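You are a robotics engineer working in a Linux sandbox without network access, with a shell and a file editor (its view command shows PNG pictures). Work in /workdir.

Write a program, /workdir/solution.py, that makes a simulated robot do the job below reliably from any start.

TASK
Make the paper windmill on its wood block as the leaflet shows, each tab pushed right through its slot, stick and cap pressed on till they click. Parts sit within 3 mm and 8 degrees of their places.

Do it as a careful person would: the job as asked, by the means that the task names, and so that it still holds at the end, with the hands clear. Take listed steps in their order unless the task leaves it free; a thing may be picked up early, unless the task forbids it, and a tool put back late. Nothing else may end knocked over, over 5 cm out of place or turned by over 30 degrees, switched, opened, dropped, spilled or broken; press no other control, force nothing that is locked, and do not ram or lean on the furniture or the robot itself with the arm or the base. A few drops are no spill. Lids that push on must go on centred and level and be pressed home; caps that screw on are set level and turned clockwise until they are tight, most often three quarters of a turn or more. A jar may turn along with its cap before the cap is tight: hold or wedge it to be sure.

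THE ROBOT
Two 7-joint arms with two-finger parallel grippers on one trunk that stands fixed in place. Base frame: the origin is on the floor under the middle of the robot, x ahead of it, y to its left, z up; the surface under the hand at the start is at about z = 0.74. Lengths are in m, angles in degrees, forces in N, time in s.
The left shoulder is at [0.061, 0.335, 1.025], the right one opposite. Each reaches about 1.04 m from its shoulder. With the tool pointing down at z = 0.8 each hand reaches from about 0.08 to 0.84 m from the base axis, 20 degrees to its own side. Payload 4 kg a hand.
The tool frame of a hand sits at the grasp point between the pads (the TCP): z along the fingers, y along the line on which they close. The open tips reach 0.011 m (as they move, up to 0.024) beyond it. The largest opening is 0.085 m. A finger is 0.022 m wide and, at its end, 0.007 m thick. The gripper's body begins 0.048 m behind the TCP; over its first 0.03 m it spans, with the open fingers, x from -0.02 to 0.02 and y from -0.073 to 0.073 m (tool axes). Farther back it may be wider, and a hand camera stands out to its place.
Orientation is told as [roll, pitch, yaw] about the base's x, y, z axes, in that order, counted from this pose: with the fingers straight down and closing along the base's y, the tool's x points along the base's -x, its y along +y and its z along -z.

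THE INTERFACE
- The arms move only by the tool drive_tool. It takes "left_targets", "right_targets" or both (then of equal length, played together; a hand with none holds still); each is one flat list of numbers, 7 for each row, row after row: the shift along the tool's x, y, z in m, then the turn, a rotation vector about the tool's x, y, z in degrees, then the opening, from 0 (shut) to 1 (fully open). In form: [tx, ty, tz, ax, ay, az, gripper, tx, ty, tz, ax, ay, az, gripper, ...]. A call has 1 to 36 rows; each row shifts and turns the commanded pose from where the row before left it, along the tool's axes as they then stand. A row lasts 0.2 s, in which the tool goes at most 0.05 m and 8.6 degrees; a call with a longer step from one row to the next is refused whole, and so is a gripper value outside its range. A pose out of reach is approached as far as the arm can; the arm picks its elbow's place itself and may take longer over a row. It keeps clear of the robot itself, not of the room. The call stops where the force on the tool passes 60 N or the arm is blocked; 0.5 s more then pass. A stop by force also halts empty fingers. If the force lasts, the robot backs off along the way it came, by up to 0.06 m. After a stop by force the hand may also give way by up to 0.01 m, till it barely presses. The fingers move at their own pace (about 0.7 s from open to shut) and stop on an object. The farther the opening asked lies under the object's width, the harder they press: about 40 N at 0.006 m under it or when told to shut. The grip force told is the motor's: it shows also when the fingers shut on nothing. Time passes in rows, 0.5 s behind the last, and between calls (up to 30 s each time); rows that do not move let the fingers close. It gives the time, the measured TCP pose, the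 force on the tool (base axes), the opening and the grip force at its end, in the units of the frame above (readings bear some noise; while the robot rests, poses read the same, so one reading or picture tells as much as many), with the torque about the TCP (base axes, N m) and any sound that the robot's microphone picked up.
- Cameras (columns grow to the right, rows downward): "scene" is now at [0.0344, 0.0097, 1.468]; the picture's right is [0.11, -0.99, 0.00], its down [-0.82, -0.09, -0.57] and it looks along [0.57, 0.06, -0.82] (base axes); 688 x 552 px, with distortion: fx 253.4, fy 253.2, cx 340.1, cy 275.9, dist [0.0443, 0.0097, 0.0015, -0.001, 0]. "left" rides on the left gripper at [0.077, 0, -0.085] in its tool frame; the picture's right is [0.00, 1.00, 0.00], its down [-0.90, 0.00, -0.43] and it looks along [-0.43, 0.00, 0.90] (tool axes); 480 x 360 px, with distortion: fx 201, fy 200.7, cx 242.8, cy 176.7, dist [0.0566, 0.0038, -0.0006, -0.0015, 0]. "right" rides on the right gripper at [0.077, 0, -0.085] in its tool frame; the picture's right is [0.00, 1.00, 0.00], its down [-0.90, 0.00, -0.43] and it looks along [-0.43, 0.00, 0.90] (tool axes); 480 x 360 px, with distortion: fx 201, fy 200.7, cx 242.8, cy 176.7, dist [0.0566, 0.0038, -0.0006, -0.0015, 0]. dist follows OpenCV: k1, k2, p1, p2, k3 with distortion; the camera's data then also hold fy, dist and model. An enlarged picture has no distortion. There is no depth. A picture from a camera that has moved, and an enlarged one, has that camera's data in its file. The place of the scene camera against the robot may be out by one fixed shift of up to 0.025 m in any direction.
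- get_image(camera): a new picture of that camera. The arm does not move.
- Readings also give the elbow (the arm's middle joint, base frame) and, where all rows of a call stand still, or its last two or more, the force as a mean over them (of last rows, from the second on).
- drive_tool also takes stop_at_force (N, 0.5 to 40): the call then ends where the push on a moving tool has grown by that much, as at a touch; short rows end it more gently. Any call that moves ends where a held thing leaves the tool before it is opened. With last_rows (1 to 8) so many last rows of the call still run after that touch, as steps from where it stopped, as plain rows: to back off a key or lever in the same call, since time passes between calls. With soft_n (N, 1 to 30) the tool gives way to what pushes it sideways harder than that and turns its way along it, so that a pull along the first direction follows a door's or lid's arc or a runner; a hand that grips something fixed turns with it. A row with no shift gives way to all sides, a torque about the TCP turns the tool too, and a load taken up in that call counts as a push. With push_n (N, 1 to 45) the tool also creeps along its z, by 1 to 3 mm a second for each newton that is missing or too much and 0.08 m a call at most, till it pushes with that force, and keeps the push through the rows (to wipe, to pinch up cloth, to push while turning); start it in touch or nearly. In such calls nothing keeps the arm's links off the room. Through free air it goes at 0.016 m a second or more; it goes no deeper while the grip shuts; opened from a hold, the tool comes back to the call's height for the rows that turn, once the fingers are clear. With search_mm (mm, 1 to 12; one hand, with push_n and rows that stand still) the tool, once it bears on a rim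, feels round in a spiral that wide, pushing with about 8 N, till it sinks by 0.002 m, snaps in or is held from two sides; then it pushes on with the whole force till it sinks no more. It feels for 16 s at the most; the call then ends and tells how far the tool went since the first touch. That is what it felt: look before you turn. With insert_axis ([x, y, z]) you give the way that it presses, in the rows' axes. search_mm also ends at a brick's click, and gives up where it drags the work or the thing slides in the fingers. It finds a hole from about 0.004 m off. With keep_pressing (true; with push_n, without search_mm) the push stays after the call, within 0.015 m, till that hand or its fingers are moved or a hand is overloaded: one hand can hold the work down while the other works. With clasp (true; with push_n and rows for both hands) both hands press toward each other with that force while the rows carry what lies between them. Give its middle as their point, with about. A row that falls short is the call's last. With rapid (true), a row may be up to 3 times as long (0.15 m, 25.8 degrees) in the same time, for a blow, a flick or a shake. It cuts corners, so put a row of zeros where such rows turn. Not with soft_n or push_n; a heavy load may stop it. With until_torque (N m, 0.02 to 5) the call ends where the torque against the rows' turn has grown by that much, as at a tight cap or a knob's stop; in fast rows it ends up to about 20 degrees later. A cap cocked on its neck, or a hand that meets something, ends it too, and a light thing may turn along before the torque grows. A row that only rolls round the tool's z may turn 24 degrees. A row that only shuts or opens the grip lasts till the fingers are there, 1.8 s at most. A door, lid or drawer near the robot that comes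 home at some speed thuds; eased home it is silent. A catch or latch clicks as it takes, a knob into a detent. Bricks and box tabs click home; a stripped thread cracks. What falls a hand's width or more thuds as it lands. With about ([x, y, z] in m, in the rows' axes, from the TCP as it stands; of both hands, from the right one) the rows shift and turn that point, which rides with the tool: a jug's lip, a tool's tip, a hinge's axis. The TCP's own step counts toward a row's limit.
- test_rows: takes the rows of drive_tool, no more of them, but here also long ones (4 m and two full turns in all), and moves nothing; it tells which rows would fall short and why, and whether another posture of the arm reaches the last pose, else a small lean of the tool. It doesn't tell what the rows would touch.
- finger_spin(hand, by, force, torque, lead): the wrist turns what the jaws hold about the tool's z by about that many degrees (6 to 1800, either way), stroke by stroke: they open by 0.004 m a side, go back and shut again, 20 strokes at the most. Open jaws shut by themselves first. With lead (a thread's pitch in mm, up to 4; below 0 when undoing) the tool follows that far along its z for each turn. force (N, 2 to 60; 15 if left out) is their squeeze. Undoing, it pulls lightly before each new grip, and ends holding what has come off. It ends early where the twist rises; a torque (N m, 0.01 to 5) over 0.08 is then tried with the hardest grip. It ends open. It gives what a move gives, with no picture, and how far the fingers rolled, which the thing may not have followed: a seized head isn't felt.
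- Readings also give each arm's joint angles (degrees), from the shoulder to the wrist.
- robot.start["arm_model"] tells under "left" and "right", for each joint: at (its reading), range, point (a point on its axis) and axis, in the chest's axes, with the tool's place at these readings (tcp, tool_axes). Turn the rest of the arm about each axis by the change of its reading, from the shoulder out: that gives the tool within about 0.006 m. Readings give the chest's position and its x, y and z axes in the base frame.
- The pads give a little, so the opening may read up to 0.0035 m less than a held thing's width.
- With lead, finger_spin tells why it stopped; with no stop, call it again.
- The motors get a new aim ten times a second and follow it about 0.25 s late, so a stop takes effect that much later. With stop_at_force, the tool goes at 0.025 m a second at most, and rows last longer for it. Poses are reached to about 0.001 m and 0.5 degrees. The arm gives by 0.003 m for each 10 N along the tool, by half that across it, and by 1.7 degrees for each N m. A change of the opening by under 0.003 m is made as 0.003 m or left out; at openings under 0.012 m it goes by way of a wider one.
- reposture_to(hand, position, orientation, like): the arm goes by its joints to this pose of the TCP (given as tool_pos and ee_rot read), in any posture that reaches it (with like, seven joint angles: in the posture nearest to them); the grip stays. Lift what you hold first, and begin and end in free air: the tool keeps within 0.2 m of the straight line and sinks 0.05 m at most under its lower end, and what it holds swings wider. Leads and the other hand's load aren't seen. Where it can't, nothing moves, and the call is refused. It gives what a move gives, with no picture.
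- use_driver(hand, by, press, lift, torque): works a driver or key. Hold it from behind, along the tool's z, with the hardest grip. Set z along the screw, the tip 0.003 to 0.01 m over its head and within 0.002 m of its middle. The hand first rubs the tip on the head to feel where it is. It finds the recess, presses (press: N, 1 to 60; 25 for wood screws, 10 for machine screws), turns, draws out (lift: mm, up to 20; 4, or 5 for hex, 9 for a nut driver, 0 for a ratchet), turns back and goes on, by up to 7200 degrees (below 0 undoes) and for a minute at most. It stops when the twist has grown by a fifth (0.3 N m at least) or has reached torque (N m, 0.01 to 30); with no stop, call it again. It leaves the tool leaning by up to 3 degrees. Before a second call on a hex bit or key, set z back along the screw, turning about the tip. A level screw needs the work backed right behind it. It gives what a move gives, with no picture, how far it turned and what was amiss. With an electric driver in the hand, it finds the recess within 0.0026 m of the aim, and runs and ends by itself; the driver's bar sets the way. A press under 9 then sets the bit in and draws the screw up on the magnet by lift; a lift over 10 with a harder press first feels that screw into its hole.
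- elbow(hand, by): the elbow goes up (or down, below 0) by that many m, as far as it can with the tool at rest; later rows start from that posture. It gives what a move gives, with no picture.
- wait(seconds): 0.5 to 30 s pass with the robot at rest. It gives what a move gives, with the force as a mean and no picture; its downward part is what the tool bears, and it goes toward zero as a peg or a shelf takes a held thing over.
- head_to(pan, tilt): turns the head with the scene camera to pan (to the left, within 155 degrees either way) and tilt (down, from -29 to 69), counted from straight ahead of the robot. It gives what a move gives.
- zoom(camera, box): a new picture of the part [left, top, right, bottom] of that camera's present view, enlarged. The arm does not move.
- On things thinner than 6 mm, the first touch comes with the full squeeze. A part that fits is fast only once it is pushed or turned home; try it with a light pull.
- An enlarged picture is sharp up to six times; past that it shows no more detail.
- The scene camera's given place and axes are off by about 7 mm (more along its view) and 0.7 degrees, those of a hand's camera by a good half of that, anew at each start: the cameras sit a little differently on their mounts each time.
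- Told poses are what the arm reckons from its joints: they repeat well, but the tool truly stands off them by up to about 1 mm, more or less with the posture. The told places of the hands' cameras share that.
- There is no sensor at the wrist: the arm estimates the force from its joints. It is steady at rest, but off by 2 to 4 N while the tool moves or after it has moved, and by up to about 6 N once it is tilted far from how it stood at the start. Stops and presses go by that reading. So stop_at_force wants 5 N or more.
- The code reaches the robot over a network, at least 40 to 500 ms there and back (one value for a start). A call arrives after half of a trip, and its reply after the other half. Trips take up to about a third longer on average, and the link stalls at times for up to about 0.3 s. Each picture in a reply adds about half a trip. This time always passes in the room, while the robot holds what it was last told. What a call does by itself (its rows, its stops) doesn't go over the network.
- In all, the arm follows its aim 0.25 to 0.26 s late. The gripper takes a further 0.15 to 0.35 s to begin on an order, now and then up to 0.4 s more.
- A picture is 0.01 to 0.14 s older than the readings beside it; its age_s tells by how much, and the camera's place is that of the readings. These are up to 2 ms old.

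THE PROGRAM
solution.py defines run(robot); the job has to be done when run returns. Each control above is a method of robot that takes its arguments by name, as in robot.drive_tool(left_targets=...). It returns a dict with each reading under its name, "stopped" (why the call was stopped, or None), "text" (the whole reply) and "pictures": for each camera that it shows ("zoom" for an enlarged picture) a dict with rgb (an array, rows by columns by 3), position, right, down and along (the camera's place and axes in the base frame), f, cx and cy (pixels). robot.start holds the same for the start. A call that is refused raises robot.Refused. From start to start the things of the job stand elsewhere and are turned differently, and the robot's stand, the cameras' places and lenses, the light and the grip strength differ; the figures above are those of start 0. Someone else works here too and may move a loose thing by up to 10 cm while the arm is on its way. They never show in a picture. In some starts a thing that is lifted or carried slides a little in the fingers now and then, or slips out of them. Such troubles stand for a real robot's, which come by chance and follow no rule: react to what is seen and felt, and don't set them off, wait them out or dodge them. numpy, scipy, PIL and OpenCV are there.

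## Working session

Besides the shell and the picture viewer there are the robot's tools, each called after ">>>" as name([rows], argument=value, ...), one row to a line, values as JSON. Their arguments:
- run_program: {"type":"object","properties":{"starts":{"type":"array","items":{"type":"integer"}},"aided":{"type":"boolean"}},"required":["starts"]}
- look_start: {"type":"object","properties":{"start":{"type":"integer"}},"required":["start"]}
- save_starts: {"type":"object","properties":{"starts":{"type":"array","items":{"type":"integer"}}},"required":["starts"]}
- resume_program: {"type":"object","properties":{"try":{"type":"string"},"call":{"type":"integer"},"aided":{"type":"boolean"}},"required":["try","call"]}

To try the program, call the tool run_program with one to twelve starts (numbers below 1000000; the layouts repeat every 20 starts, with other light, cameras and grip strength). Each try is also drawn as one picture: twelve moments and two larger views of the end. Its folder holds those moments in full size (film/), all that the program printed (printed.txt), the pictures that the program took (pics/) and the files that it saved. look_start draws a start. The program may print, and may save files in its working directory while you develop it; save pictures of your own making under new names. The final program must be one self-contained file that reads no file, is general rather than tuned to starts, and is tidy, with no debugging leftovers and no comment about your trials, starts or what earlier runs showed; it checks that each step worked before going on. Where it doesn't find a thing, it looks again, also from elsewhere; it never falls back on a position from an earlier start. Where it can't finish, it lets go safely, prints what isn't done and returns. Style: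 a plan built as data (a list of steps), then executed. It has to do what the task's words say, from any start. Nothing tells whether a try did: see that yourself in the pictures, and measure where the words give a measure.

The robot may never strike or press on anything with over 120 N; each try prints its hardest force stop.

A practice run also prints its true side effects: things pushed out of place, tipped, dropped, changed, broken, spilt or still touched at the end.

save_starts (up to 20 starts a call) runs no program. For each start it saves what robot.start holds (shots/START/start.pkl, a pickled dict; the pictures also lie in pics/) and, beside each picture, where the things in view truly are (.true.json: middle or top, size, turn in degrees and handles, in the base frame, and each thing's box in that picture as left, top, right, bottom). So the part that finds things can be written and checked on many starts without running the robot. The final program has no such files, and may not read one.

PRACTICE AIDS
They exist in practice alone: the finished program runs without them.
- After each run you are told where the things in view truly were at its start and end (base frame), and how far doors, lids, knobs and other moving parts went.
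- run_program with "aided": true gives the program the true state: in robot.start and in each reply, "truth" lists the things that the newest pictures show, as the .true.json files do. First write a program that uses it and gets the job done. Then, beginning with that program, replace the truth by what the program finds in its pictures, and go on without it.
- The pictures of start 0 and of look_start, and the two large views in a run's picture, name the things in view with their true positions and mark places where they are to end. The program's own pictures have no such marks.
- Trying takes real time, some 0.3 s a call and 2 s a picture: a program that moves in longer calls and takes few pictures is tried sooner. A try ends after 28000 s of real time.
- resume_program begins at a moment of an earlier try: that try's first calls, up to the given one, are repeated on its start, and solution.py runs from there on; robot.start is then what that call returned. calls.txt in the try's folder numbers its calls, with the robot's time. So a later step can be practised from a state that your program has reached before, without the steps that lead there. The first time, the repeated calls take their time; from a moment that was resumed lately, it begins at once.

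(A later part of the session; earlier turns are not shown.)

```bash
cd /workdir; cat src/c_vision.py
```

```text
# ---------------------------------------------------------------- the kit

# The card, in its own axes: u runs from the middle along the cut of a vane, v is a quarter turn on.
SLOT_AT, SLOT_HALF = (20.0, 10.7), (4.6, 8.1)
CHECKER_CORNERS = [(23.5, 23.5), (23.45, 70.3), (70.4, 23.5)]
VANE_HINGE, VANE_LENGTH, CARD_THICK, CARD_CORNER, CHECKER = 43.8, 35.9, 1.0, 139.5, 46.9
# Regions of it, by their least and greatest (u, v), and the angle of a vane whose tab is right through.
STRIP, TIP, SHUT_ANGLE = ((5, -41), (125, -3)), ((82, 3), (122, 58)), 80.0

# The stick, along its length from the middle, and the handle, along its length from the end with the pegs.
STICK_HALF, STICK_THICK, STICK_HOLES, STICK_PIN, PIN_LENGTH = (74.6, 9.0), 2.3, (18.0, 58.0), -61.75, 34.7
HANDLE_PEGS, PEG_HEIGHT = (11.7, 51.7), 5.0

# The board's fixtures, from the middle of the card on its pad: name, middle and half sizes.
BOARD_TOP, TABLE_TOP, BLOCK_TOP = -25.0, -36.0, 15.0
FIXTURES = [((0, -120, -30.5), (170, 420, 5.5), 0), ((0, 0, -13), (52, 52, 12), 45), ((0, -300, -5), (24, 85, 20), 0),
            ((-54, 165, -19), (4, 20, 6), 0), ((49.5, 165, -19), (4, 20, 6), 0),
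            ((0, 240, -21), (2, 2, 5), 0), ((-70, 240, -21), (2, 2, 5), 0)]

# `bare` is how much of a part's foot the fingers leave free.
Kind = namedtuple("Kind", "name width height bare")
BEAD, CAP = Kind("bead", 18.0, 12.0, 2.0), Kind("cap", 16.0, 18.0, 4.0)
# How high above the stick the second bead and the cap come to rest.
BEAD_REST, CAP_REST = BEAD.height + CARD_THICK, 2 * BEAD.height + CARD_THICK

# A bead or the cap as seen: its middle, and whether it is "upright", "upside down" or "lying" along an azimuth.
Part = namedtuple("Part", "kind middle stance azimuth")


def quarter_turned(frame, quarters):
    return Frame(frame.origin, frame.axes @ turned(UP * 90 * quarters))


def ridge_of(vane_angle):
    """Where the hinge between a vane and its tip is, as (u, z)."""
    return vec(VANE_HINGE, 0) + VANE_LENGTH * polar(vane_angle)


def tip_plane(vane, vane_angle, tip_angle):
    """The frame of a tip with both hinges at these angles; its points keep the (u, v) that they have on the flat card."""
    slope = vane_angle + tip_angle
    u, z = ridge_of(vane_angle) - (VANE_HINGE + VANE_LENGTH) * polar(slope)
    return Frame(within(vane, u, 0, z), vane.axes @ turned(vec(0, -slope, 0)))


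def turned_nearest(card, azimuth):
    """The same card, counted from the vane that points most nearly that way."""
    return quarter_turned(card, round(wrap(azimuth - facing(card)) / 90))


# ---------------------------------------------------------------- finding things in pictures

def grid(half, grain):
    n = np.round(np.broadcast_to(half, 2) / grain).astype(int)
    return np.meshgrid(np.arange(-n[0], n[0] + 1) * grain, np.arange(-n[1], n[1] + 1) * grain)


def soft(depth, grain):
    """A shape from how deep each point lies inside it, with edges one grain wide."""
    return np.clip(0.5 + depth / grain, 0, 1)


def peak(before, top, after):
    return (before - after) / (2 * (before - 2 * top + after) - 1e-9)


def match(view, frame, shape, half, channel, slack, grain, either_sign=False):
    """Slide a shape over the frame's plane by up to `slack`; returns its best place and the correlation there."""
    plan = view.plan(frame.origin, np.add(half, slack), grain, frame.axes)
    pattern = soft(shape(*grid(half, grain)), grain).astype(np.float32)
    if not plan.seen.any():
        return frame.origin, 0.0
    image = np.where(plan.seen, channel(plan.rgb), np.median(channel(plan.rgb)[plan.seen]))
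    image = image + 1e-3 * (np.indices(image.shape).sum(0) % 2)
    scores = cv2.matchTemplate(image.astype(np.float32), pattern, cv2.TM_CCOEFF_NORMED)
    scores = np.abs(scores) if either_sign else scores
    row, column = np.unravel_index(scores.argmax(), scores.shape)
    if not (0 < row < scores.shape[0] - 1 and 0 < column < scores.shape[1] - 1):
        return frame.origin, 0.0
    place = plan.point(column + peak(*scores[row, column - 1:column + 2]) + pattern.shape[1] // 2,
                       row + peak(*scores[row - 1:row + 2, column]) + pattern.shape[0] // 2)
    return place, scores[row, column]


def search(view, near, azimuths, shape, half, channel, slack, grain):
    """The best level frame for a shape among these azimuths, and the correlation there."""
    found = [match(view, level_frame(near, a), shape, half, channel, slack, grain) for a in azimuths]
    scores = [score for _, score in found]
    best = int(np.argmax(scores))
    fine = peak(*scores[best - 1:best + 2]) * (azimuths[1] - azimuths[0]) if 0 < best < len(scores) - 1 else 0
    return level_frame(found[best][0], azimuths[best] + fine), scores[best]


def ink(rgb):
    """1 where the picture is much less blue than the card, 0 on the card."""
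    return np.clip((0.75 - rgb[..., 2] / max(np.percentile(rgb[..., 2], 80), 1)) / 0.35, 0, 1)


def red_ink(rgb):
    return np.clip((rgb[..., 0] - rgb[..., 2]) / (rgb[..., 0] + rgb[..., 2] + 10) / 0.3, 0, 1)


def brightness(rgb):
    return rgb[..., 0] / 255


def pale(rgb):
    """1 on pale wood, 0 on the board and on dark wood."""
    return np.clip((rgb[..., 1] / max(np.percentile(rgb[..., 1], 90), 1) - 0.5) / 0.3, 0, 1)


def greenness(rgb):
    return rgb[..., 1] / 255


def colour_of(kind, rgb):
    """Above 0 where the picture has the colour of a bead or of the cap."""
    r, g, b = np.moveaxis(rgb, -1, 0)
    if kind is BEAD:
        return np.minimum((b - g) / (b + g + 15) - 0.12, (b - r) / (b + r + 15) - 0.1)
    return np.minimum((g - b) / (g + b + 15) - 0.42, g / (r + 15) - 0.5)


def slot_shape(u, v):
    return np.minimum(SLOT_HALF[0] - np.abs(u), SLOT_HALF[1] - np.abs(v))


def corner_shape(u, v):
    return np.abs(u) - np.abs(v)


def hub_shape(x, y):
    return np.max([slot_shape(u - SLOT_AT[0], v - SLOT_AT[1]) for u, v in ((x, y), (y, -x), (-x, -y), (-y, x))], 0)


def stick_shape(x, y):
    return STICK_HALF[1] - np.hypot(np.maximum(np.abs(x) - STICK_HALF[0] + STICK_HALF[1], 0), y)


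def hole_shape(x, y):
    return np.hypot(x, y) - 2.2


def find_hub(view, near, slack):
    """The card's frame from its four slots, sought on the level of `near`; its turn is known up to quarter turns."""
    card, score = max((search(view, near, np.arange(0, 90, 4.5), hub_shape, 28, channel, slack, 0.8) for channel in (ink, red_ink)),
                      key=lambda found: found[1])
    return card if score > 0.5 else None


def card_marks(view, card, slack):
    """The slots and checker corners that are in view: their places on the card and in the picture."""
    marks = []
    for quarter, spot in product(range(4), [SLOT_AT, *CHECKER_CORNERS]):
        axes = quarter_turned(card, quarter).axes
        frame = Frame(within(Frame(card.origin, axes), *spot), axes)
        if not view.plan(frame.origin, 8, 8, axes).seen.all():
            continue
        point, score = (match(view, frame, slot_shape, np.add(SLOT_HALF, 2.5), ink, slack, 0.25) if spot == SLOT_AT else
                        match(view, frame, corner_shape, 5.5, brightness, slack, 0.25, either_sign=True))
        if score > 0.75:
            marks.append((turned(UP * 90 * quarter) @ vec(*spot, 0), view.project(point)))
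    return marks


def fit_card(views, guesses, calibrate=False, level=True):
    """The card's frame from pictures of it, and with `calibrate` also how the camera sits on its hand."""
    card, mount = guesses[0], views[0].mount

    def unpack(x):
        return Frame(card.origin + x[:3], turned(x[3:6] * vec(not level, not level, 1)) @ card.axes), mount + x[6:] * calibrate

    def misfit(x):
        frame, seat = unpack(x)
        errors = []
        for view, seen in zip(views, marks):
            points = frame.origin + np.array([spot for spot, _ in seen]) @ frame.axes.T
            scale = np.linalg.norm(frame.origin - view.origin) / view.matrix[0, 0]
            errors += list((view.remounted(seat).project(points) - np.array([pixel for _, pixel in seen])).ravel() * scale)
        return np.r_[errors, x * 1e-3]

    for slack in (4.5, 2.0):
        marks = [card_marks(view, guess, slack) for view, guess in zip(views, guesses)]
        if min(map(len, marks)) < 4:
            raise Failed("too little of the card is in view")
        fit = least_squares(misfit, np.zeros(12), loss="soft_l1", f_scale=0.3)
        card, mount = unpack(fit.x)
        views, guesses = [view.remounted(mount) for view in views], [card] * len(views)
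    if np.median(np.abs(fit.fun[:-12])) > 0.6:
        raise Failed("the pictures of the card do not agree")
    return card, mount


@lru_cache(maxsize=None)
def checker_pairs(region, reach):
    """Pairs of points on the card that mirror each other in an edge of its pattern; the first ones are all of one shade."""
    pairs = []
    for line, along, off, side in product(range(-1, 4), np.arange(-70, 140, 3.0), np.linspace(reach / 5, reach, 4), (1, -1)):
        shade = np.sin(np.pi * along / CHECKER) * (-1) ** line
        across = line * CHECKER + np.sign(shade) * vec(off, -off) * np.sqrt(2)
        pair = np.column_stack([across + along, side * (across - along)]) / 2
        if abs(shade) > 0.15 and (region[0] < pair).all() and (pair < region[1]).all() and np.abs(pair).sum(1).max() < CARD_CORNER - 3:
            pairs.append(pair)
    return np.array(pairs)


def chequered(view, frame, region, reach):
    """How well a region of the card shows its pattern if it lies in that frame: 1, or -1 with the shades swapped."""
    pixels = view.project(frame.origin + checker_pairs(region, reach) @ frame.axes[:, :2].T)
    one, other = ndimage.map_coordinates(view.rgb[..., 0], pixels.T[::-1], float, order=1, cval=np.nan)
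    return np.nan_to_num(np.tanh((one - other) / (one + other + 10) / 0.04)).mean()


def strips_seen(view, card, reach):
    """The same for the four strips that never fold; a quarter turn swaps their shades."""
    return np.mean([chequered(view, quarter_turned(card, quarter), STRIP, reach) * (-1) ** quarter for quarter in range(4)])


def find_wheel(view, guess, shade):
    """The frame of the card on the pin, flat or folded and perhaps a little tilted, within a quarter turn of `guess`."""
    def frame(x):
        return Frame(guess.origin + flat(x), turned(flat(x[2:])) @ turned(UP * (facing(guess) + x[4])))

    def misfit(x, reach=2):
        return -shade * strips_seen(view, frame(x), reach)

    def fit(tilt):
        x = min((vec(0, 0, *tilt, turn) for turn in range(-90, 90, 2)), key=lambda x: misfit(x, 6))
        for reach in (6, 2):
            simplex = x + np.r_[np.zeros((1, 5)), np.eye(5)] * reach / 3
            x = minimize(misfit, x, (reach,), "Nelder-Mead", options={"initial_simplex": simplex, "xatol": 0.05, "fatol": 0.01}).x
        return x

    best = min(map(fit, ((0, 0), (3, 0), (-3, 0), (0, 3), (0, -3))), key=misfit)
    note("wheel", best, -misfit(best))
    return frame(best) if misfit(best) < -0.28 else None


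def fold_angle(view, vane):
    """The angle of a vane whose tab is in its slot, from where its tip is seen; 0 if the tip is not seen there."""
    angles = np.arange(66.0, 89.0)
    scores = np.array([abs(chequered(view, tip_plane(vane, a, 149.3 - 0.52 * (a - SHUT_ANGLE)), TIP, 2.5)) for a in angles])
    return angles[scores > scores.max() - 0.04].mean() if scores.max() > 0.75 else 0.0


def fold_angles(view, wheel):
    return np.array([fold_angle(view, quarter_turned(wheel, number)) for number in range(4)])


def stands_creased(view, vane):
    """Whether the vane and its tip both stand up, ready to be rolled into the slot."""
    best = max((abs(chequered(view, tip_plane(vane, *angles), TIP, 4)), angles) for angles in product(range(34, 62, 2), range(40, 112, 3)))
    note("creased", *best)
    return best[0] > 0.9


def find_holes(view, stick, slack):
    """The stick's frame, on its top face, from its two holes; their spacing tells how far away it is."""
    found = [match(view, Frame(within(stick, x, 0), stick.axes), hole_shape, 4.5, greenness, slack, 0.1) for x in STICK_HOLES]
    (near, far), scores = zip(*found)
    scale = (STICK_HOLES[1] - STICK_HOLES[0]) / np.linalg.norm(far - near)
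    if min(scores) < 0.7 or abs(scale - 1) > 0.15:
        return None
    near, far = (view.origin + (hole - view.origin) * scale for hole in (near, far))
    return level_frame(near - unit(far - near) * STICK_HOLES[0], azimuth_of(far - near))


def find_stick(view, near, slack):
    """The stick's frame wherever it lies within `slack` of `near`; x runs from the pin to the holes."""
    stick, score = search(view, near, np.arange(0, 180, 3.0), stick_shape, np.add(STICK_HALF, 6), pale, slack, 1.2)
    if score < 0.55:
        return None
    return find_holes(view, stick, 7) or find_holes(view, quarter_turned(stick, 2), 7)


def edge(view, frame, u, v, towards, reach, lanes):
    """Near (u, v), where the picture brightens most on a way that runs at the angle `towards` in the frame."""
    plan = view.plan(within(frame, u, v), (reach, lanes[1]), 0.1, frame.axes @ turned(UP * towards))
    profile = greenness(plan.rgb)[np.abs(plan.y[:, 0]) >= lanes[0]].mean(0)
    return plan.point(np.argmax(ndimage.gaussian_filter1d(profile, 4, order=1, mode="nearest")), plan.middle[1])


def find_handle(view, guess):
    """The frame of the handle's top at its end with the pegs; x runs along the handle."""
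    def shape(x, y):
        return np.minimum(x + 12, 5 - np.abs(y))

    frame, score = search(view, within(guess, 12, 0), facing(guess) + np.arange(-15, 16, 3.0), shape, (24, 10), greenness, 30, 0.8)
    frame = Frame(edge(view, frame, -12, 0, 0, 20, (2.6, 4.2)), frame.axes)
    near, far = ((edge(view, frame, u, -5, 90, 2.5, (0, 4)) + edge(view, frame, u, 5, -90, 2.5, (0, 4))) / 2 for u in (5, 60))
    frame = level_frame(near, azimuth_of(far - near))
    return Frame(edge(view, frame, -5, 0, 0, 3, (2.6, 4.2)), frame.axes) if score > 0.7 else None


def find_pin(view, stick):
    """The foot of the pin, from the round end of the stick beside it."""
    def shape(x, y):
        return stick_shape(x + STICK_PIN, y)

    pin, score = match(view, Frame(within(stick, STICK_PIN, 0), stick.axes), shape, (16, 13), greenness, 5, 0.15)
    return pin if score > 0.7 else None


def blobs(view, kind, near, half, grain):
    """Patches with the colour and about the size of a bead or the cap, as (middle, mask, plan), nearest first."""
    plan = view.plan(near, half, grain)
    mask = ndimage.binary_opening((colour_of(kind, plan.rgb) > 0) & plan.seen, iterations=max(1, int(0.8 / grain)))
    labels, count = ndimage.label(mask)
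    found = []
    for label in range(1, count + 1):
        points = np.argwhere(labels == label)[:, ::-1]
        if 60 < len(points) * grain ** 2 < 1200:
            hull = cv2.fillConvexPoly(np.zeros(mask.shape, np.uint8), cv2.convexHull(points), 1) > 0
            found.append((plan.point(*ndimage.center_of_mass(hull)[::-1]), hull, plan))
    return sorted(found, key=lambda blob: np.linalg.norm(blob[0] - near))


def describe(view, kind, middle):
    """How a bead or the cap stands, from a picture taken straight above it."""
    found = blobs(view, kind, middle, 20, 0.15)
    if not found:
        return None
    _, hull, plan = found[0]
    points = np.argwhere(hull)[:, ::-1].astype(np.float32)
    if hull.sum() > 0.87 * np.pi * cv2.minEnclosingCircle(points)[1] ** 2:
        row, column = ndimage.center_of_mass(hull)
        radius = np.hypot(plan.x - plan.x[0, int(column)], plan.y - plan.y[int(row), 0])
        holed = np.median(plan.rgb[radius < 1.2].sum(-1)) < 0.6 * np.median(plan.rgb[abs(radius - 5) < 1].sum(-1))
        return Part(kind, middle, "upside down" if kind is CAP and holed else "upright", 0.0)
    _, (length, breadth), azimuth = cv2.minAreaRect(points)
    return Part(kind, middle, "lying", azimuth if (length > breadth) == (kind.height > kind.width) else azimuth + 90)
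```

```bash
cd /workdir; cat src/d_job.py
```

```text
# ---------------------------------------------------------------- the work place

PARKED = Pose(vec(400, -450, 1050), attitude(0, 0, 90), 85.0)
TABLE_HEIGHT = 740.0
# With this lean, a hand's camera looks straight down on what is between the fingertips.
LEAN, PLACING_AZIMUTH = 37.0, 100.0
# A part is taken with one of these leans and put down with the other, which gives it a quarter turn.
TURNING_LEANS, TURNING_BACK = (55.0, -35.0), 5.0


def insist(found, what):
    if found is None:
        raise Failed(f"{what} was not found")
    return found


class Job:
    """The two hands and what has been found out about the work so far."""

    def __init__(self, robot):
        self.link = Link(robot)
        self.left, self.right = Hand(self.link, "left"), Hand(self.link, "right")
        self.board = self.card = self.hub = self.handle = self.stick = self.pin = None
        self.loose, self.creased, self.shade, self.hold = [], set(), 1, None
        self.seating_depth, self.handle_height, self.clicks_before = 41.0, np.inf, 0

    @property
    def clear_height(self):
        return self.board.origin[2] + 105

    def floor_under(self, point):
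        """The height of the table or of the fixture under a point."""
        tops = [middle[2] + half[2] for middle, half, azimuth in FIXTURES
                if (np.abs(relative(level_frame(vec(*middle), azimuth), relative(self.board, point))) < np.add(half, 3))[:2].all()]
        return self.board.origin[2] + max([TABLE_TOP, *tops])

    def obstacles(self, floor, apart_from):
        """What stands above the level `floor`, as boxes; a loose part at `apart_from` is left out."""
        boxes = [Box(level_frame(within(self.board, *middle), facing(self.board) + azimuth), half) for middle, half, azimuth in FIXTURES]
        boxes.append(Box(level_frame(self.card.origin - UP * 30, facing(self.card) + 45), (101, 101, 31 + 40 * bool(self.creased))))
        boxes += [Box(level_frame(part.middle, turn), (9, 3.8, 9)) for part in self.loose for turn in (0, 45, 90, 135)
                  if np.linalg.norm(flat(part.middle - apart_from)) > 12]
        return [box for box in boxes if box.frame.origin[2] + box.half[2] > floor + 0.5]

    def look_down(self, hand, point, rot, radius, distance=175.0):
        """An enlarged picture of a point from straight above it."""
        goal = hand.viewpoint(point + UP * distance, rot, 85.0 if distance > 200 else 60.0)
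        near = np.linalg.norm(flat(goal.tip - hand.pose.tip)) < 100 and np.linalg.norm(rotvec_of(rot @ hand.rot.T)) < 10
        hand.travel(goal, -np.inf if near else self.clear_height)
        return hand.look(point, radius)

    def surveys(self):
        """Wide pictures of the place of the loose parts first, then of the rest of the table."""
        for x, y, azimuth in ((0, 200, 90), (30, 230, 130), (0, -20, 90), (0, -240, 90), (-60, 200, 60)):
            eye = within(self.board, x, y, 350)
            self.left.travel(self.left.viewpoint(eye, attitude(azimuth, 14)), self.clear_height)
            view = self.left.snap()
            under = at_height(eye, self.board.origin[2] + BOARD_TOP + 7)
            self.loose = [Part(kind, middle, None, 0.0) for kind in (BEAD, CAP) for middle, _, _ in blobs(view, kind, under, 280, 1.0)
                          if self.pin is None or np.linalg.norm(flat(view.towards(middle, self.pin[2] + 15) - self.pin)) > 25]
            yield view


def calibrate(hand, card, attitudes, height):
    """Look at the card from several sides, to learn where it is and how the camera sits on the hand."""
    views, guesses = [], []
    for rot in attitudes:
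        pose = hand.viewpoint(card.origin, rot)
        _, down, along = hand.eye(pose)[1].T
        hand.travel(shifted(pose, -220 * unit(along - 0.15 * down)), height)
        view = hand.look(card.origin, 85)
        found = find_hub(view, card.origin, 45)
        if found is not None:
            card = turned_nearest(found, facing(card))
            views.append(view)
            guesses.append(card)
    if len(views) < len(attitudes) - 1:
        raise Failed(f"the {hand.side} camera did not see the card")
    card, hand.mount = fit_card(views, guesses, calibrate=True)
    return card


def sight_card(job):
    """Roughly where the card lies, from the head or else from the left hand."""
    near = vec(500, 60, TABLE_HEIGHT - TABLE_TOP)
    for box in ([190, 190, 490, 380], [100, 130, 400, 370], [290, 130, 590, 370]):
        card = find_hub(View(job.link.call("zoom", camera="scene", box=box)["pictures"]["zoom"]), near, 250)
        if card is not None:
            return card
    for y in (0, 150, -150):
        card = find_hub(job.look_down(job.left, near + vec(0, y, 0), attitude(110, 20), 200, 300), near + vec(0, y, 0), 200)
        if card is not None:
            return card
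    raise Failed("the card was not found")


def find_work(job):
    job.right.travel(PARKED)
    card = turned_nearest(sight_card(job), -45)
    job.left.joints.left_bound = card.origin[1] + 440
    job.card = calibrate(job.left, card, [attitude(90, 30, 0), attitude(0, 0, 90), attitude(0, 0, 0), attitude(0, 0, -90), attitude(80, 35)], -np.inf)
    job.board = level_frame(job.card.origin, facing(job.card) + 45)


# ---------------------------------------------------------------- the stick

def see_handle(job, lean):
    handle = job.handle or level_frame(within(job.board, 0, -308, BLOCK_TOP), facing(job.board) - 90)
    for distance, radius in ((175, 45), (260, 90), (175, 45)):
        view = job.look_down(job.left, within(handle, 32, 0), attitude(facing(handle) + 180, lean), radius, distance)
        found = find_handle(view, handle)
        if found is not None and distance < 200 and np.linalg.norm(found.origin - handle.origin) < 10:
            return found
        handle = found or handle
    raise Failed("the handle was not found")


def stick_on(handle):
    return Frame(within(handle, HANDLE_PEGS[0] - STICK_HOLES[0], 0, STICK_THICK), handle.axes)


def stick_grip(stick, lean, depth):
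    """The hand across the stick between its holes, its lowest corner `depth` under the stick's top."""
    rot = attitude(facing(stick) + 180, lean)
    return Pose(within(stick, 30, 0, -depth) + 11 * rot[:, 0], rot, 12.0)


def see_stick(job):
    for view in job.surveys():
        stick = find_stick(view, within(job.board, 0, 165, -12), 130)
        if stick is not None:
            return stick
    raise Failed("the stick was not found")


def set_stick(job):
    """Take the stick and set its holes over the handle's pegs."""
    hand = job.left
    stick = see_stick(job)
    rough = stick_on(level_frame(within(job.board, 0, -308, BLOCK_TOP), facing(job.board) - 90))
    lean = max((15, 20, 25, 30, 35), key=lambda a: min(hand.joints.ease(stick_grip(stick, a, 0), stick_grip(rough, a, 0)), 25) - a / 4)
    job.handle = job.handle or see_handle(job, lean)
    view = job.look_down(hand, within(stick, 38, 0), attitude(facing(stick) + 180, lean), 40, 165)
    stick = insist(find_holes(view, stick, 12), "the stick")
    note("stick", stick.origin, facing(stick), "lean", lean)
    grip = stick_grip(stick, lean, STICK_THICK + 2)
    hand.settle(shifted(opened(grip, 30), UP * 10))
    hand.bear_down(opened(grip, 30), 3)
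    hand.take(grip.gap, 2 * STICK_HALF[1], "the stick")
    held, goal, job.clicks_before = hand.pose, stick_on(job.handle), job.link.clicks
    hand.rise(20, 5)
    for miss in ((0, 0), (0.5, 0), (-0.5, 0)):
        hand.travel(shifted(carrying(held, stick, goal), goal.axes @ vec(0, 36, 22)), goal.origin[2] + 22)
        guess = carried(stick, held, hand.pose)
        stick, held = insist(find_holes(hand.look(within(guess, 38, 0), 35), guess, 8), "the stick in the hand"), hand.pose
        note("in hand", relative(guess, stick.origin), facing(stick) - facing(guess))
        stick = stick._replace(origin=at_height(stick.origin, guess.origin[2]))
        seat = shifted(carrying(held, stick, goal), goal.axes @ vec(*miss, 0))
        hand.settle(shifted(seat, UP * 8))
        left = hand.bear_down(seat)
        note("stick down", hand.pose.tip - seat.tip, hand.reading("wrist_force"), job.link.clicks)
        if left < 3.9:
            hand.rise(0.5)
            hand.release(28)
            hand.rise(12)
            return
        hand.rise(15, 5)
    raise Failed("the stick did not go over the pegs")


def press_stick(job):
    stick = stick_on(job.handle)
    press_home(job, within(stick, 38, 0), job.left.rot, "the stick")


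def locate_pin(job):
    stick = stick_on(job.handle)
    for azimuth in (PLACING_AZIMUTH, PLACING_AZIMUTH + 30):
        job.pin = find_pin(job.look_down(job.left, within(stick, STICK_PIN, 0), attitude(azimuth, LEAN), 30), stick)
        if job.pin is not None:
            note("pin", job.pin, relative(stick, job.pin))
            return
    raise Failed("the pin was not found")


def press_home(job, top, rot, what):
    """Press straight down with the shut fingers until it has clicked; `top` is where the pressed spot ends up."""
    hand, home, lag = job.left, Pose(top + 11 * rot[:, 0], rot, 0.0), np.zeros(3)
    hand.grip(0)
    hand.settle(shifted(home, UP * 8))
    # The arm gives, so each push adds to the one before; their sum is taken back along the same line.
    for depth in (5, 7, 8.5, 10):
        goal = Pose(home.tip - UP * depth, hand.rot, 0.0)
        stopped = hand.move(goal, goal, goal, step=2.5)
        lag = 0 * lag if stopped else lag + goal.tip - hand.pose.tip
        note("press", depth, hand.pose.tip - home.tip, hand.reading("wrist_force"), job.link.clicks)
        if job.link.clicks > job.clicks_before:
            break
    hand.go(shifted(hand.pose, -lag), shifted(hand.pose, UP * 30 - lag), step=6)
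    note("pressed", hand.pose.tip - home.tip)
    if job.link.clicks == job.clicks_before:
        raise Failed(f"{what} did not click")


# ---------------------------------------------------------------- the handle

def handle_pose(job, height, gap=0.0, along=0.0, across=0.0):
    """The right hand near the handle's free end, its lowest corner at that height over the handle's top."""
    rot = attitude(facing(job.handle), 20)
    return Pose(within(job.handle, 150 + along, across, height) + 11 * rot[:, 0], rot, gap)


def lay_handle_back(job):
    """Push the handle against the head of its pocket and work its free end down into the other one."""
    hand = job.right
    hand.go(handle_pose(job, 20), handle_pose(job, 20, 30), step=8)
    hand.settle(handle_pose(job, -3, 30))
    hand.grip(4)
    hand.go(*(handle_pose(job, height, 4, along, across) for height, along, across in
              ((-3, -9, 0), (-9, -9, 0), (-9, -9, 4), (-9, -9, -4), (-9, -9, 0), (-6, -3, 0))), step=1.5)
    hand.release(30)
    hand.rise(30)


def hold_handle(job):
    """Press the handle into its pockets, since a side push on the pin would lever it out; feel that it lies in them."""
    hand = job.right
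    for _ in range(3):
        if not hand.pressing:
            hand.travel(handle_pose(job, 9), job.clear_height)
            hand.press(8)
        job.handle_height = min(job.handle_height, hand.pose.tip[2])
        note("handle", hand.pose.tip - handle_pose(job, 0).tip, hand.pose.tip[2] - job.handle_height, hand.reading("wrist_force"))
        if hand.pose.tip[2] < job.handle_height + 1.8:
            return
        let_handle_go(job)
        lay_handle_back(job)
    raise Failed("the handle has come out of its pocket")


def let_handle_go(job):
    if job.right.pressing:
        job.right.rise(35, 6)


# ---------------------------------------------------------------- the beads and the cap

def part_grip(job, part, azimuth, lean, back=0.0, lift=0.0):
    """The hand on a part, its lowest corner `back` from the part's middle towards the wrist."""
    rot, side = attitude(azimuth, lean), np.sign(lean)
    corner = at_height(part.middle, job.floor_under(part.middle) + part.kind.bare + lift) + side * back * heading(azimuth)
    return Pose(corner + side * 11 * rot[:, 0], rot, part.kind.width - 6)


def best_grip(job, part, stances, backs=(0, 3, 6)):
    """Among these (azimuth, lean), the grip with most room for hand and arm: (merit, pose, azimuth, lean)."""
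    boxes, rated = job.obstacles(job.floor_under(part.middle), part.middle), []
    for azimuth, lean in stances:
        grips = {(back, lift): part_grip(job, part, azimuth, lean, back, lift) for back in backs for lift in (0, 2.5)}
        room, grip = max(((min(clearance(opened(grip, part.kind.width + 10), boxes), 4) - (back - backs[0]) / 6 - lift / 3, grip)
                          for (back, lift), grip in grips.items()), key=lambda rating: rating[0])
        ease = job.left.joints.ease(grip, shifted(grip, UP * 60))
        rated.append((min(room, ease / 4) + min(ease, 30) / 30 - abs(wrap(azimuth - PLACING_AZIMUTH)) / 400, grip, azimuth, lean))
    return max(rated, key=lambda rating: rating[0])


def upright_grip(job, part):
    return best_grip(job, part, [(azimuth, LEAN) for azimuth in range(-180, 180, 15)])


def inspect(job, part):
    """Look at a part from straight above, to learn exactly where and how it stands."""
    rot, near = upright_grip(job, part)[1].rot, part.middle
    for radius in (28, 60, 28):
        near = at_height(near, job.floor_under(near) + 8)
        view = job.look_down(job.left, near, rot, radius)
        found = blobs(view, part.kind, near, radius, 0.25)
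        if found and radius < 30 and np.linalg.norm(found[0][0] - near) < 8:
            seen = insist(describe(view, part.kind, found[0][0]), f"the {part.kind.name}")
            height = part.kind.width if seen.stance == "lying" else part.kind.height
            return seen._replace(middle=at_height(seen.middle, job.floor_under(seen.middle) + height / 2))
        near = found[0][0] if found else near
    raise Failed(f"the {part.kind.name} was not found")


def find_part(job, kind):
    """The loose part of this kind that is easiest to take."""
    for _ in job.surveys():
        found = [part for part in job.loose if part.kind is kind]
        if found:
            return inspect(job, max(found, key=lambda part: upright_grip(job, part)[0]))
    raise Failed(f"the {kind.name} was not found")


def take(job, part, grip):
    """Shut the fingers on a part and lift it."""
    hand, ready = job.left, opened(grip, part.kind.width + 10)
    near = np.linalg.norm(flat(ready.tip - hand.pose.tip)) < 30 and np.linalg.norm(rotvec_of(ready.rot @ hand.rot.T)) < 5
    hand.travel(shifted(ready, UP * 20), -np.inf if near else job.clear_height)
    if hand.feel(ready, step=4):
        raise Failed(f"something is in the way beside the {part.kind.name}")
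    hand.settle(ready)
    hand.take(grip.gap, part.kind.width, f"the {part.kind.name}")
    note("take", hand.pose.tip - grip.tip, hand.width)
    hand.rise(30)
    return hand.taken_at


def turning_place(job, part):
    """A free spot on the board, and an azimuth, at which the hand can lean far either way."""
    rated = []
    for x, y in product((-90, 0, 90), (-160, 215, 265)):
        spot = part._replace(middle=within(job.board, x, y, BOARD_TOP + 8))
        boxes = job.obstacles(spot.middle[2] - 8, part.middle)
        for azimuth in range(0, 360, 30):
            grips = [opened(part_grip(job, spot, azimuth, lean, TURNING_BACK), 45) for lean in TURNING_LEANS]
            if min(clearance(grip, boxes) for grip in grips) > 8 and clearance(Pose(spot.middle, DOWNWARD, 20.0), boxes) > 8:
                rated.append((min(job.left.joints.ease(*grips), 25) - np.linalg.norm(spot.middle - part.middle) / 100, spot, azimuth))
    if not rated:
        raise Failed(f"there is no room to turn the {part.kind.name} over")
    return max(rated, key=lambda rating: rating[0])[1:]


def stand_up(job, part):
    """Turn a part over, a quarter turn at a time, until it stands upright."""
    hand, known = job.left, None
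    for _ in range(6):
        if part.stance == "upright":
            return part
        azimuths = range(0, 360, 15) if part.stance != "lying" else (part.azimuth, part.azimuth + 180)
        stances = [(a, lean) for a in azimuths for lean in TURNING_LEANS
                   if known is None or part.stance != "lying" or heading(a) @ known * lean > 0]
        merit, grip, _, lean = best_grip(job, part, stances, (TURNING_BACK,))
        end_lean = sum(TURNING_LEANS) - lean
        if merit < 1:
            merit, grip, _, lean = best_grip(job, part, [(a, lean) for a in azimuths for lean in (10, 25)])
            end_lean = lean
        spot, azimuth = turning_place(job, part)
        note("turn", merit, lean, end_lean, spot.middle, azimuth)
        held = take(job, part, grip)
        rot = attitude(azimuth, end_lean)
        down = Pose(spot.middle + rot @ held.rot.T @ (held.tip - part.middle), rot, held.gap)
        drop = max(part.kind.height, part.kind.width) / 2
        low = min(outline(down)[:, 2].min(), spot.middle[2] - drop)
        down = shifted(down, UP * (job.floor_under(spot.middle) - low))
        hand.travel(shifted(down, UP * 6), job.clear_height)
        hand.feel(shifted(down, -UP * 3), 8)
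        hand.rise(1)
        hand.release(part.kind.width + 10)
        hand.rise(30)
        turn = rot @ held.rot.T
        known = turn @ (-UP if part.stance == "upside down" else known) if part.stance == "upside down" or known is not None else None
        part = inspect(job, spot)
    raise Failed(f"the {part.kind.name} could not be stood upright")


def see_held(job, part, held):
    """Where the middle of the part in the hand now is."""
    hand = job.left
    guess = carried(level_frame(part.middle, 0), held, hand.pose).origin
    top = guess + UP * (part.kind.height / 2 - 1)
    found = blobs(hand.look(top, 22), part.kind, top, 16, 0.15)
    if not found or not hand.holds(part.kind.width):
        raise Failed(f"the {part.kind.name} has slipped out of the fingers")
    note("held", found[0][0] - top, found[0][1].sum() * 0.15 ** 2)
    return at_height(found[0][0], guess[2])


def on_pin(job, view, kind, rest):
    """Whether such a part is seen on the pin; its middle tells where the pin now stands."""
    top = job.pin + UP * (rest + kind.height - 1)
    found = [middle for middle, _, _ in blobs(view, kind, top, 16, 0.2) if np.linalg.norm(middle - top) < 3.5]
    note("on pin", [(b[0] - top, b[1].sum() * 0.04) for b in blobs(view, kind, top, 16, 0.2)])
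    job.pin = at_height(found[0], job.pin[2]) if found else job.pin
    return bool(found)


def thread_part(job, kind, rest):
    """Put a part on the pin; its foot ends `rest` above the stick."""
    hand, job.clicks_before = job.left, job.link.clicks
    part = stand_up(job, find_part(job, kind))
    held = take(job, part, upright_grip(job, part)[1])
    seat = job.pin + UP * (rest + kind.height / 2)
    entry = PIN_LENGTH - rest
    rot = attitude(PLACING_AZIMUTH, LEAN)
    goal = Pose(seat + rot @ held.rot.T @ (held.tip - part.middle), rot, held.gap)
    hand.travel(shifted(goal, UP * (entry + 8)), job.clear_height)
    hand.settle(shifted(goal, UP * (entry + 6)))
    goal = shifted(hand.pose, seat - see_held(job, part, held))
    hand.settle(shifted(goal, UP * (entry + 2)))
    left = hand.bear_down(shifted(goal, UP * (entry - 5)))
    note("entered", left, hand.pose.tip - goal.tip - UP * entry, hand.reading("wrist_force"))
    if left > 3:
        raise Failed(f"the {kind.name} did not go on the pin")
    touched = hand.feel(shifted(hand.pose, UP * (goal.tip[2] + 1.3 - hand.pose.tip[2])), 12, 3)
    note("down", touched, hand.pose.tip - goal.tip, hand.reading("wrist_force"), job.link.clicks)
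    hand.release(kind.width + 5)
    hand.rise(45)
    if not on_pin(job, hand.look(seat, 22), kind, rest):
        raise Failed(f"the {kind.name} is not on the pin")
```

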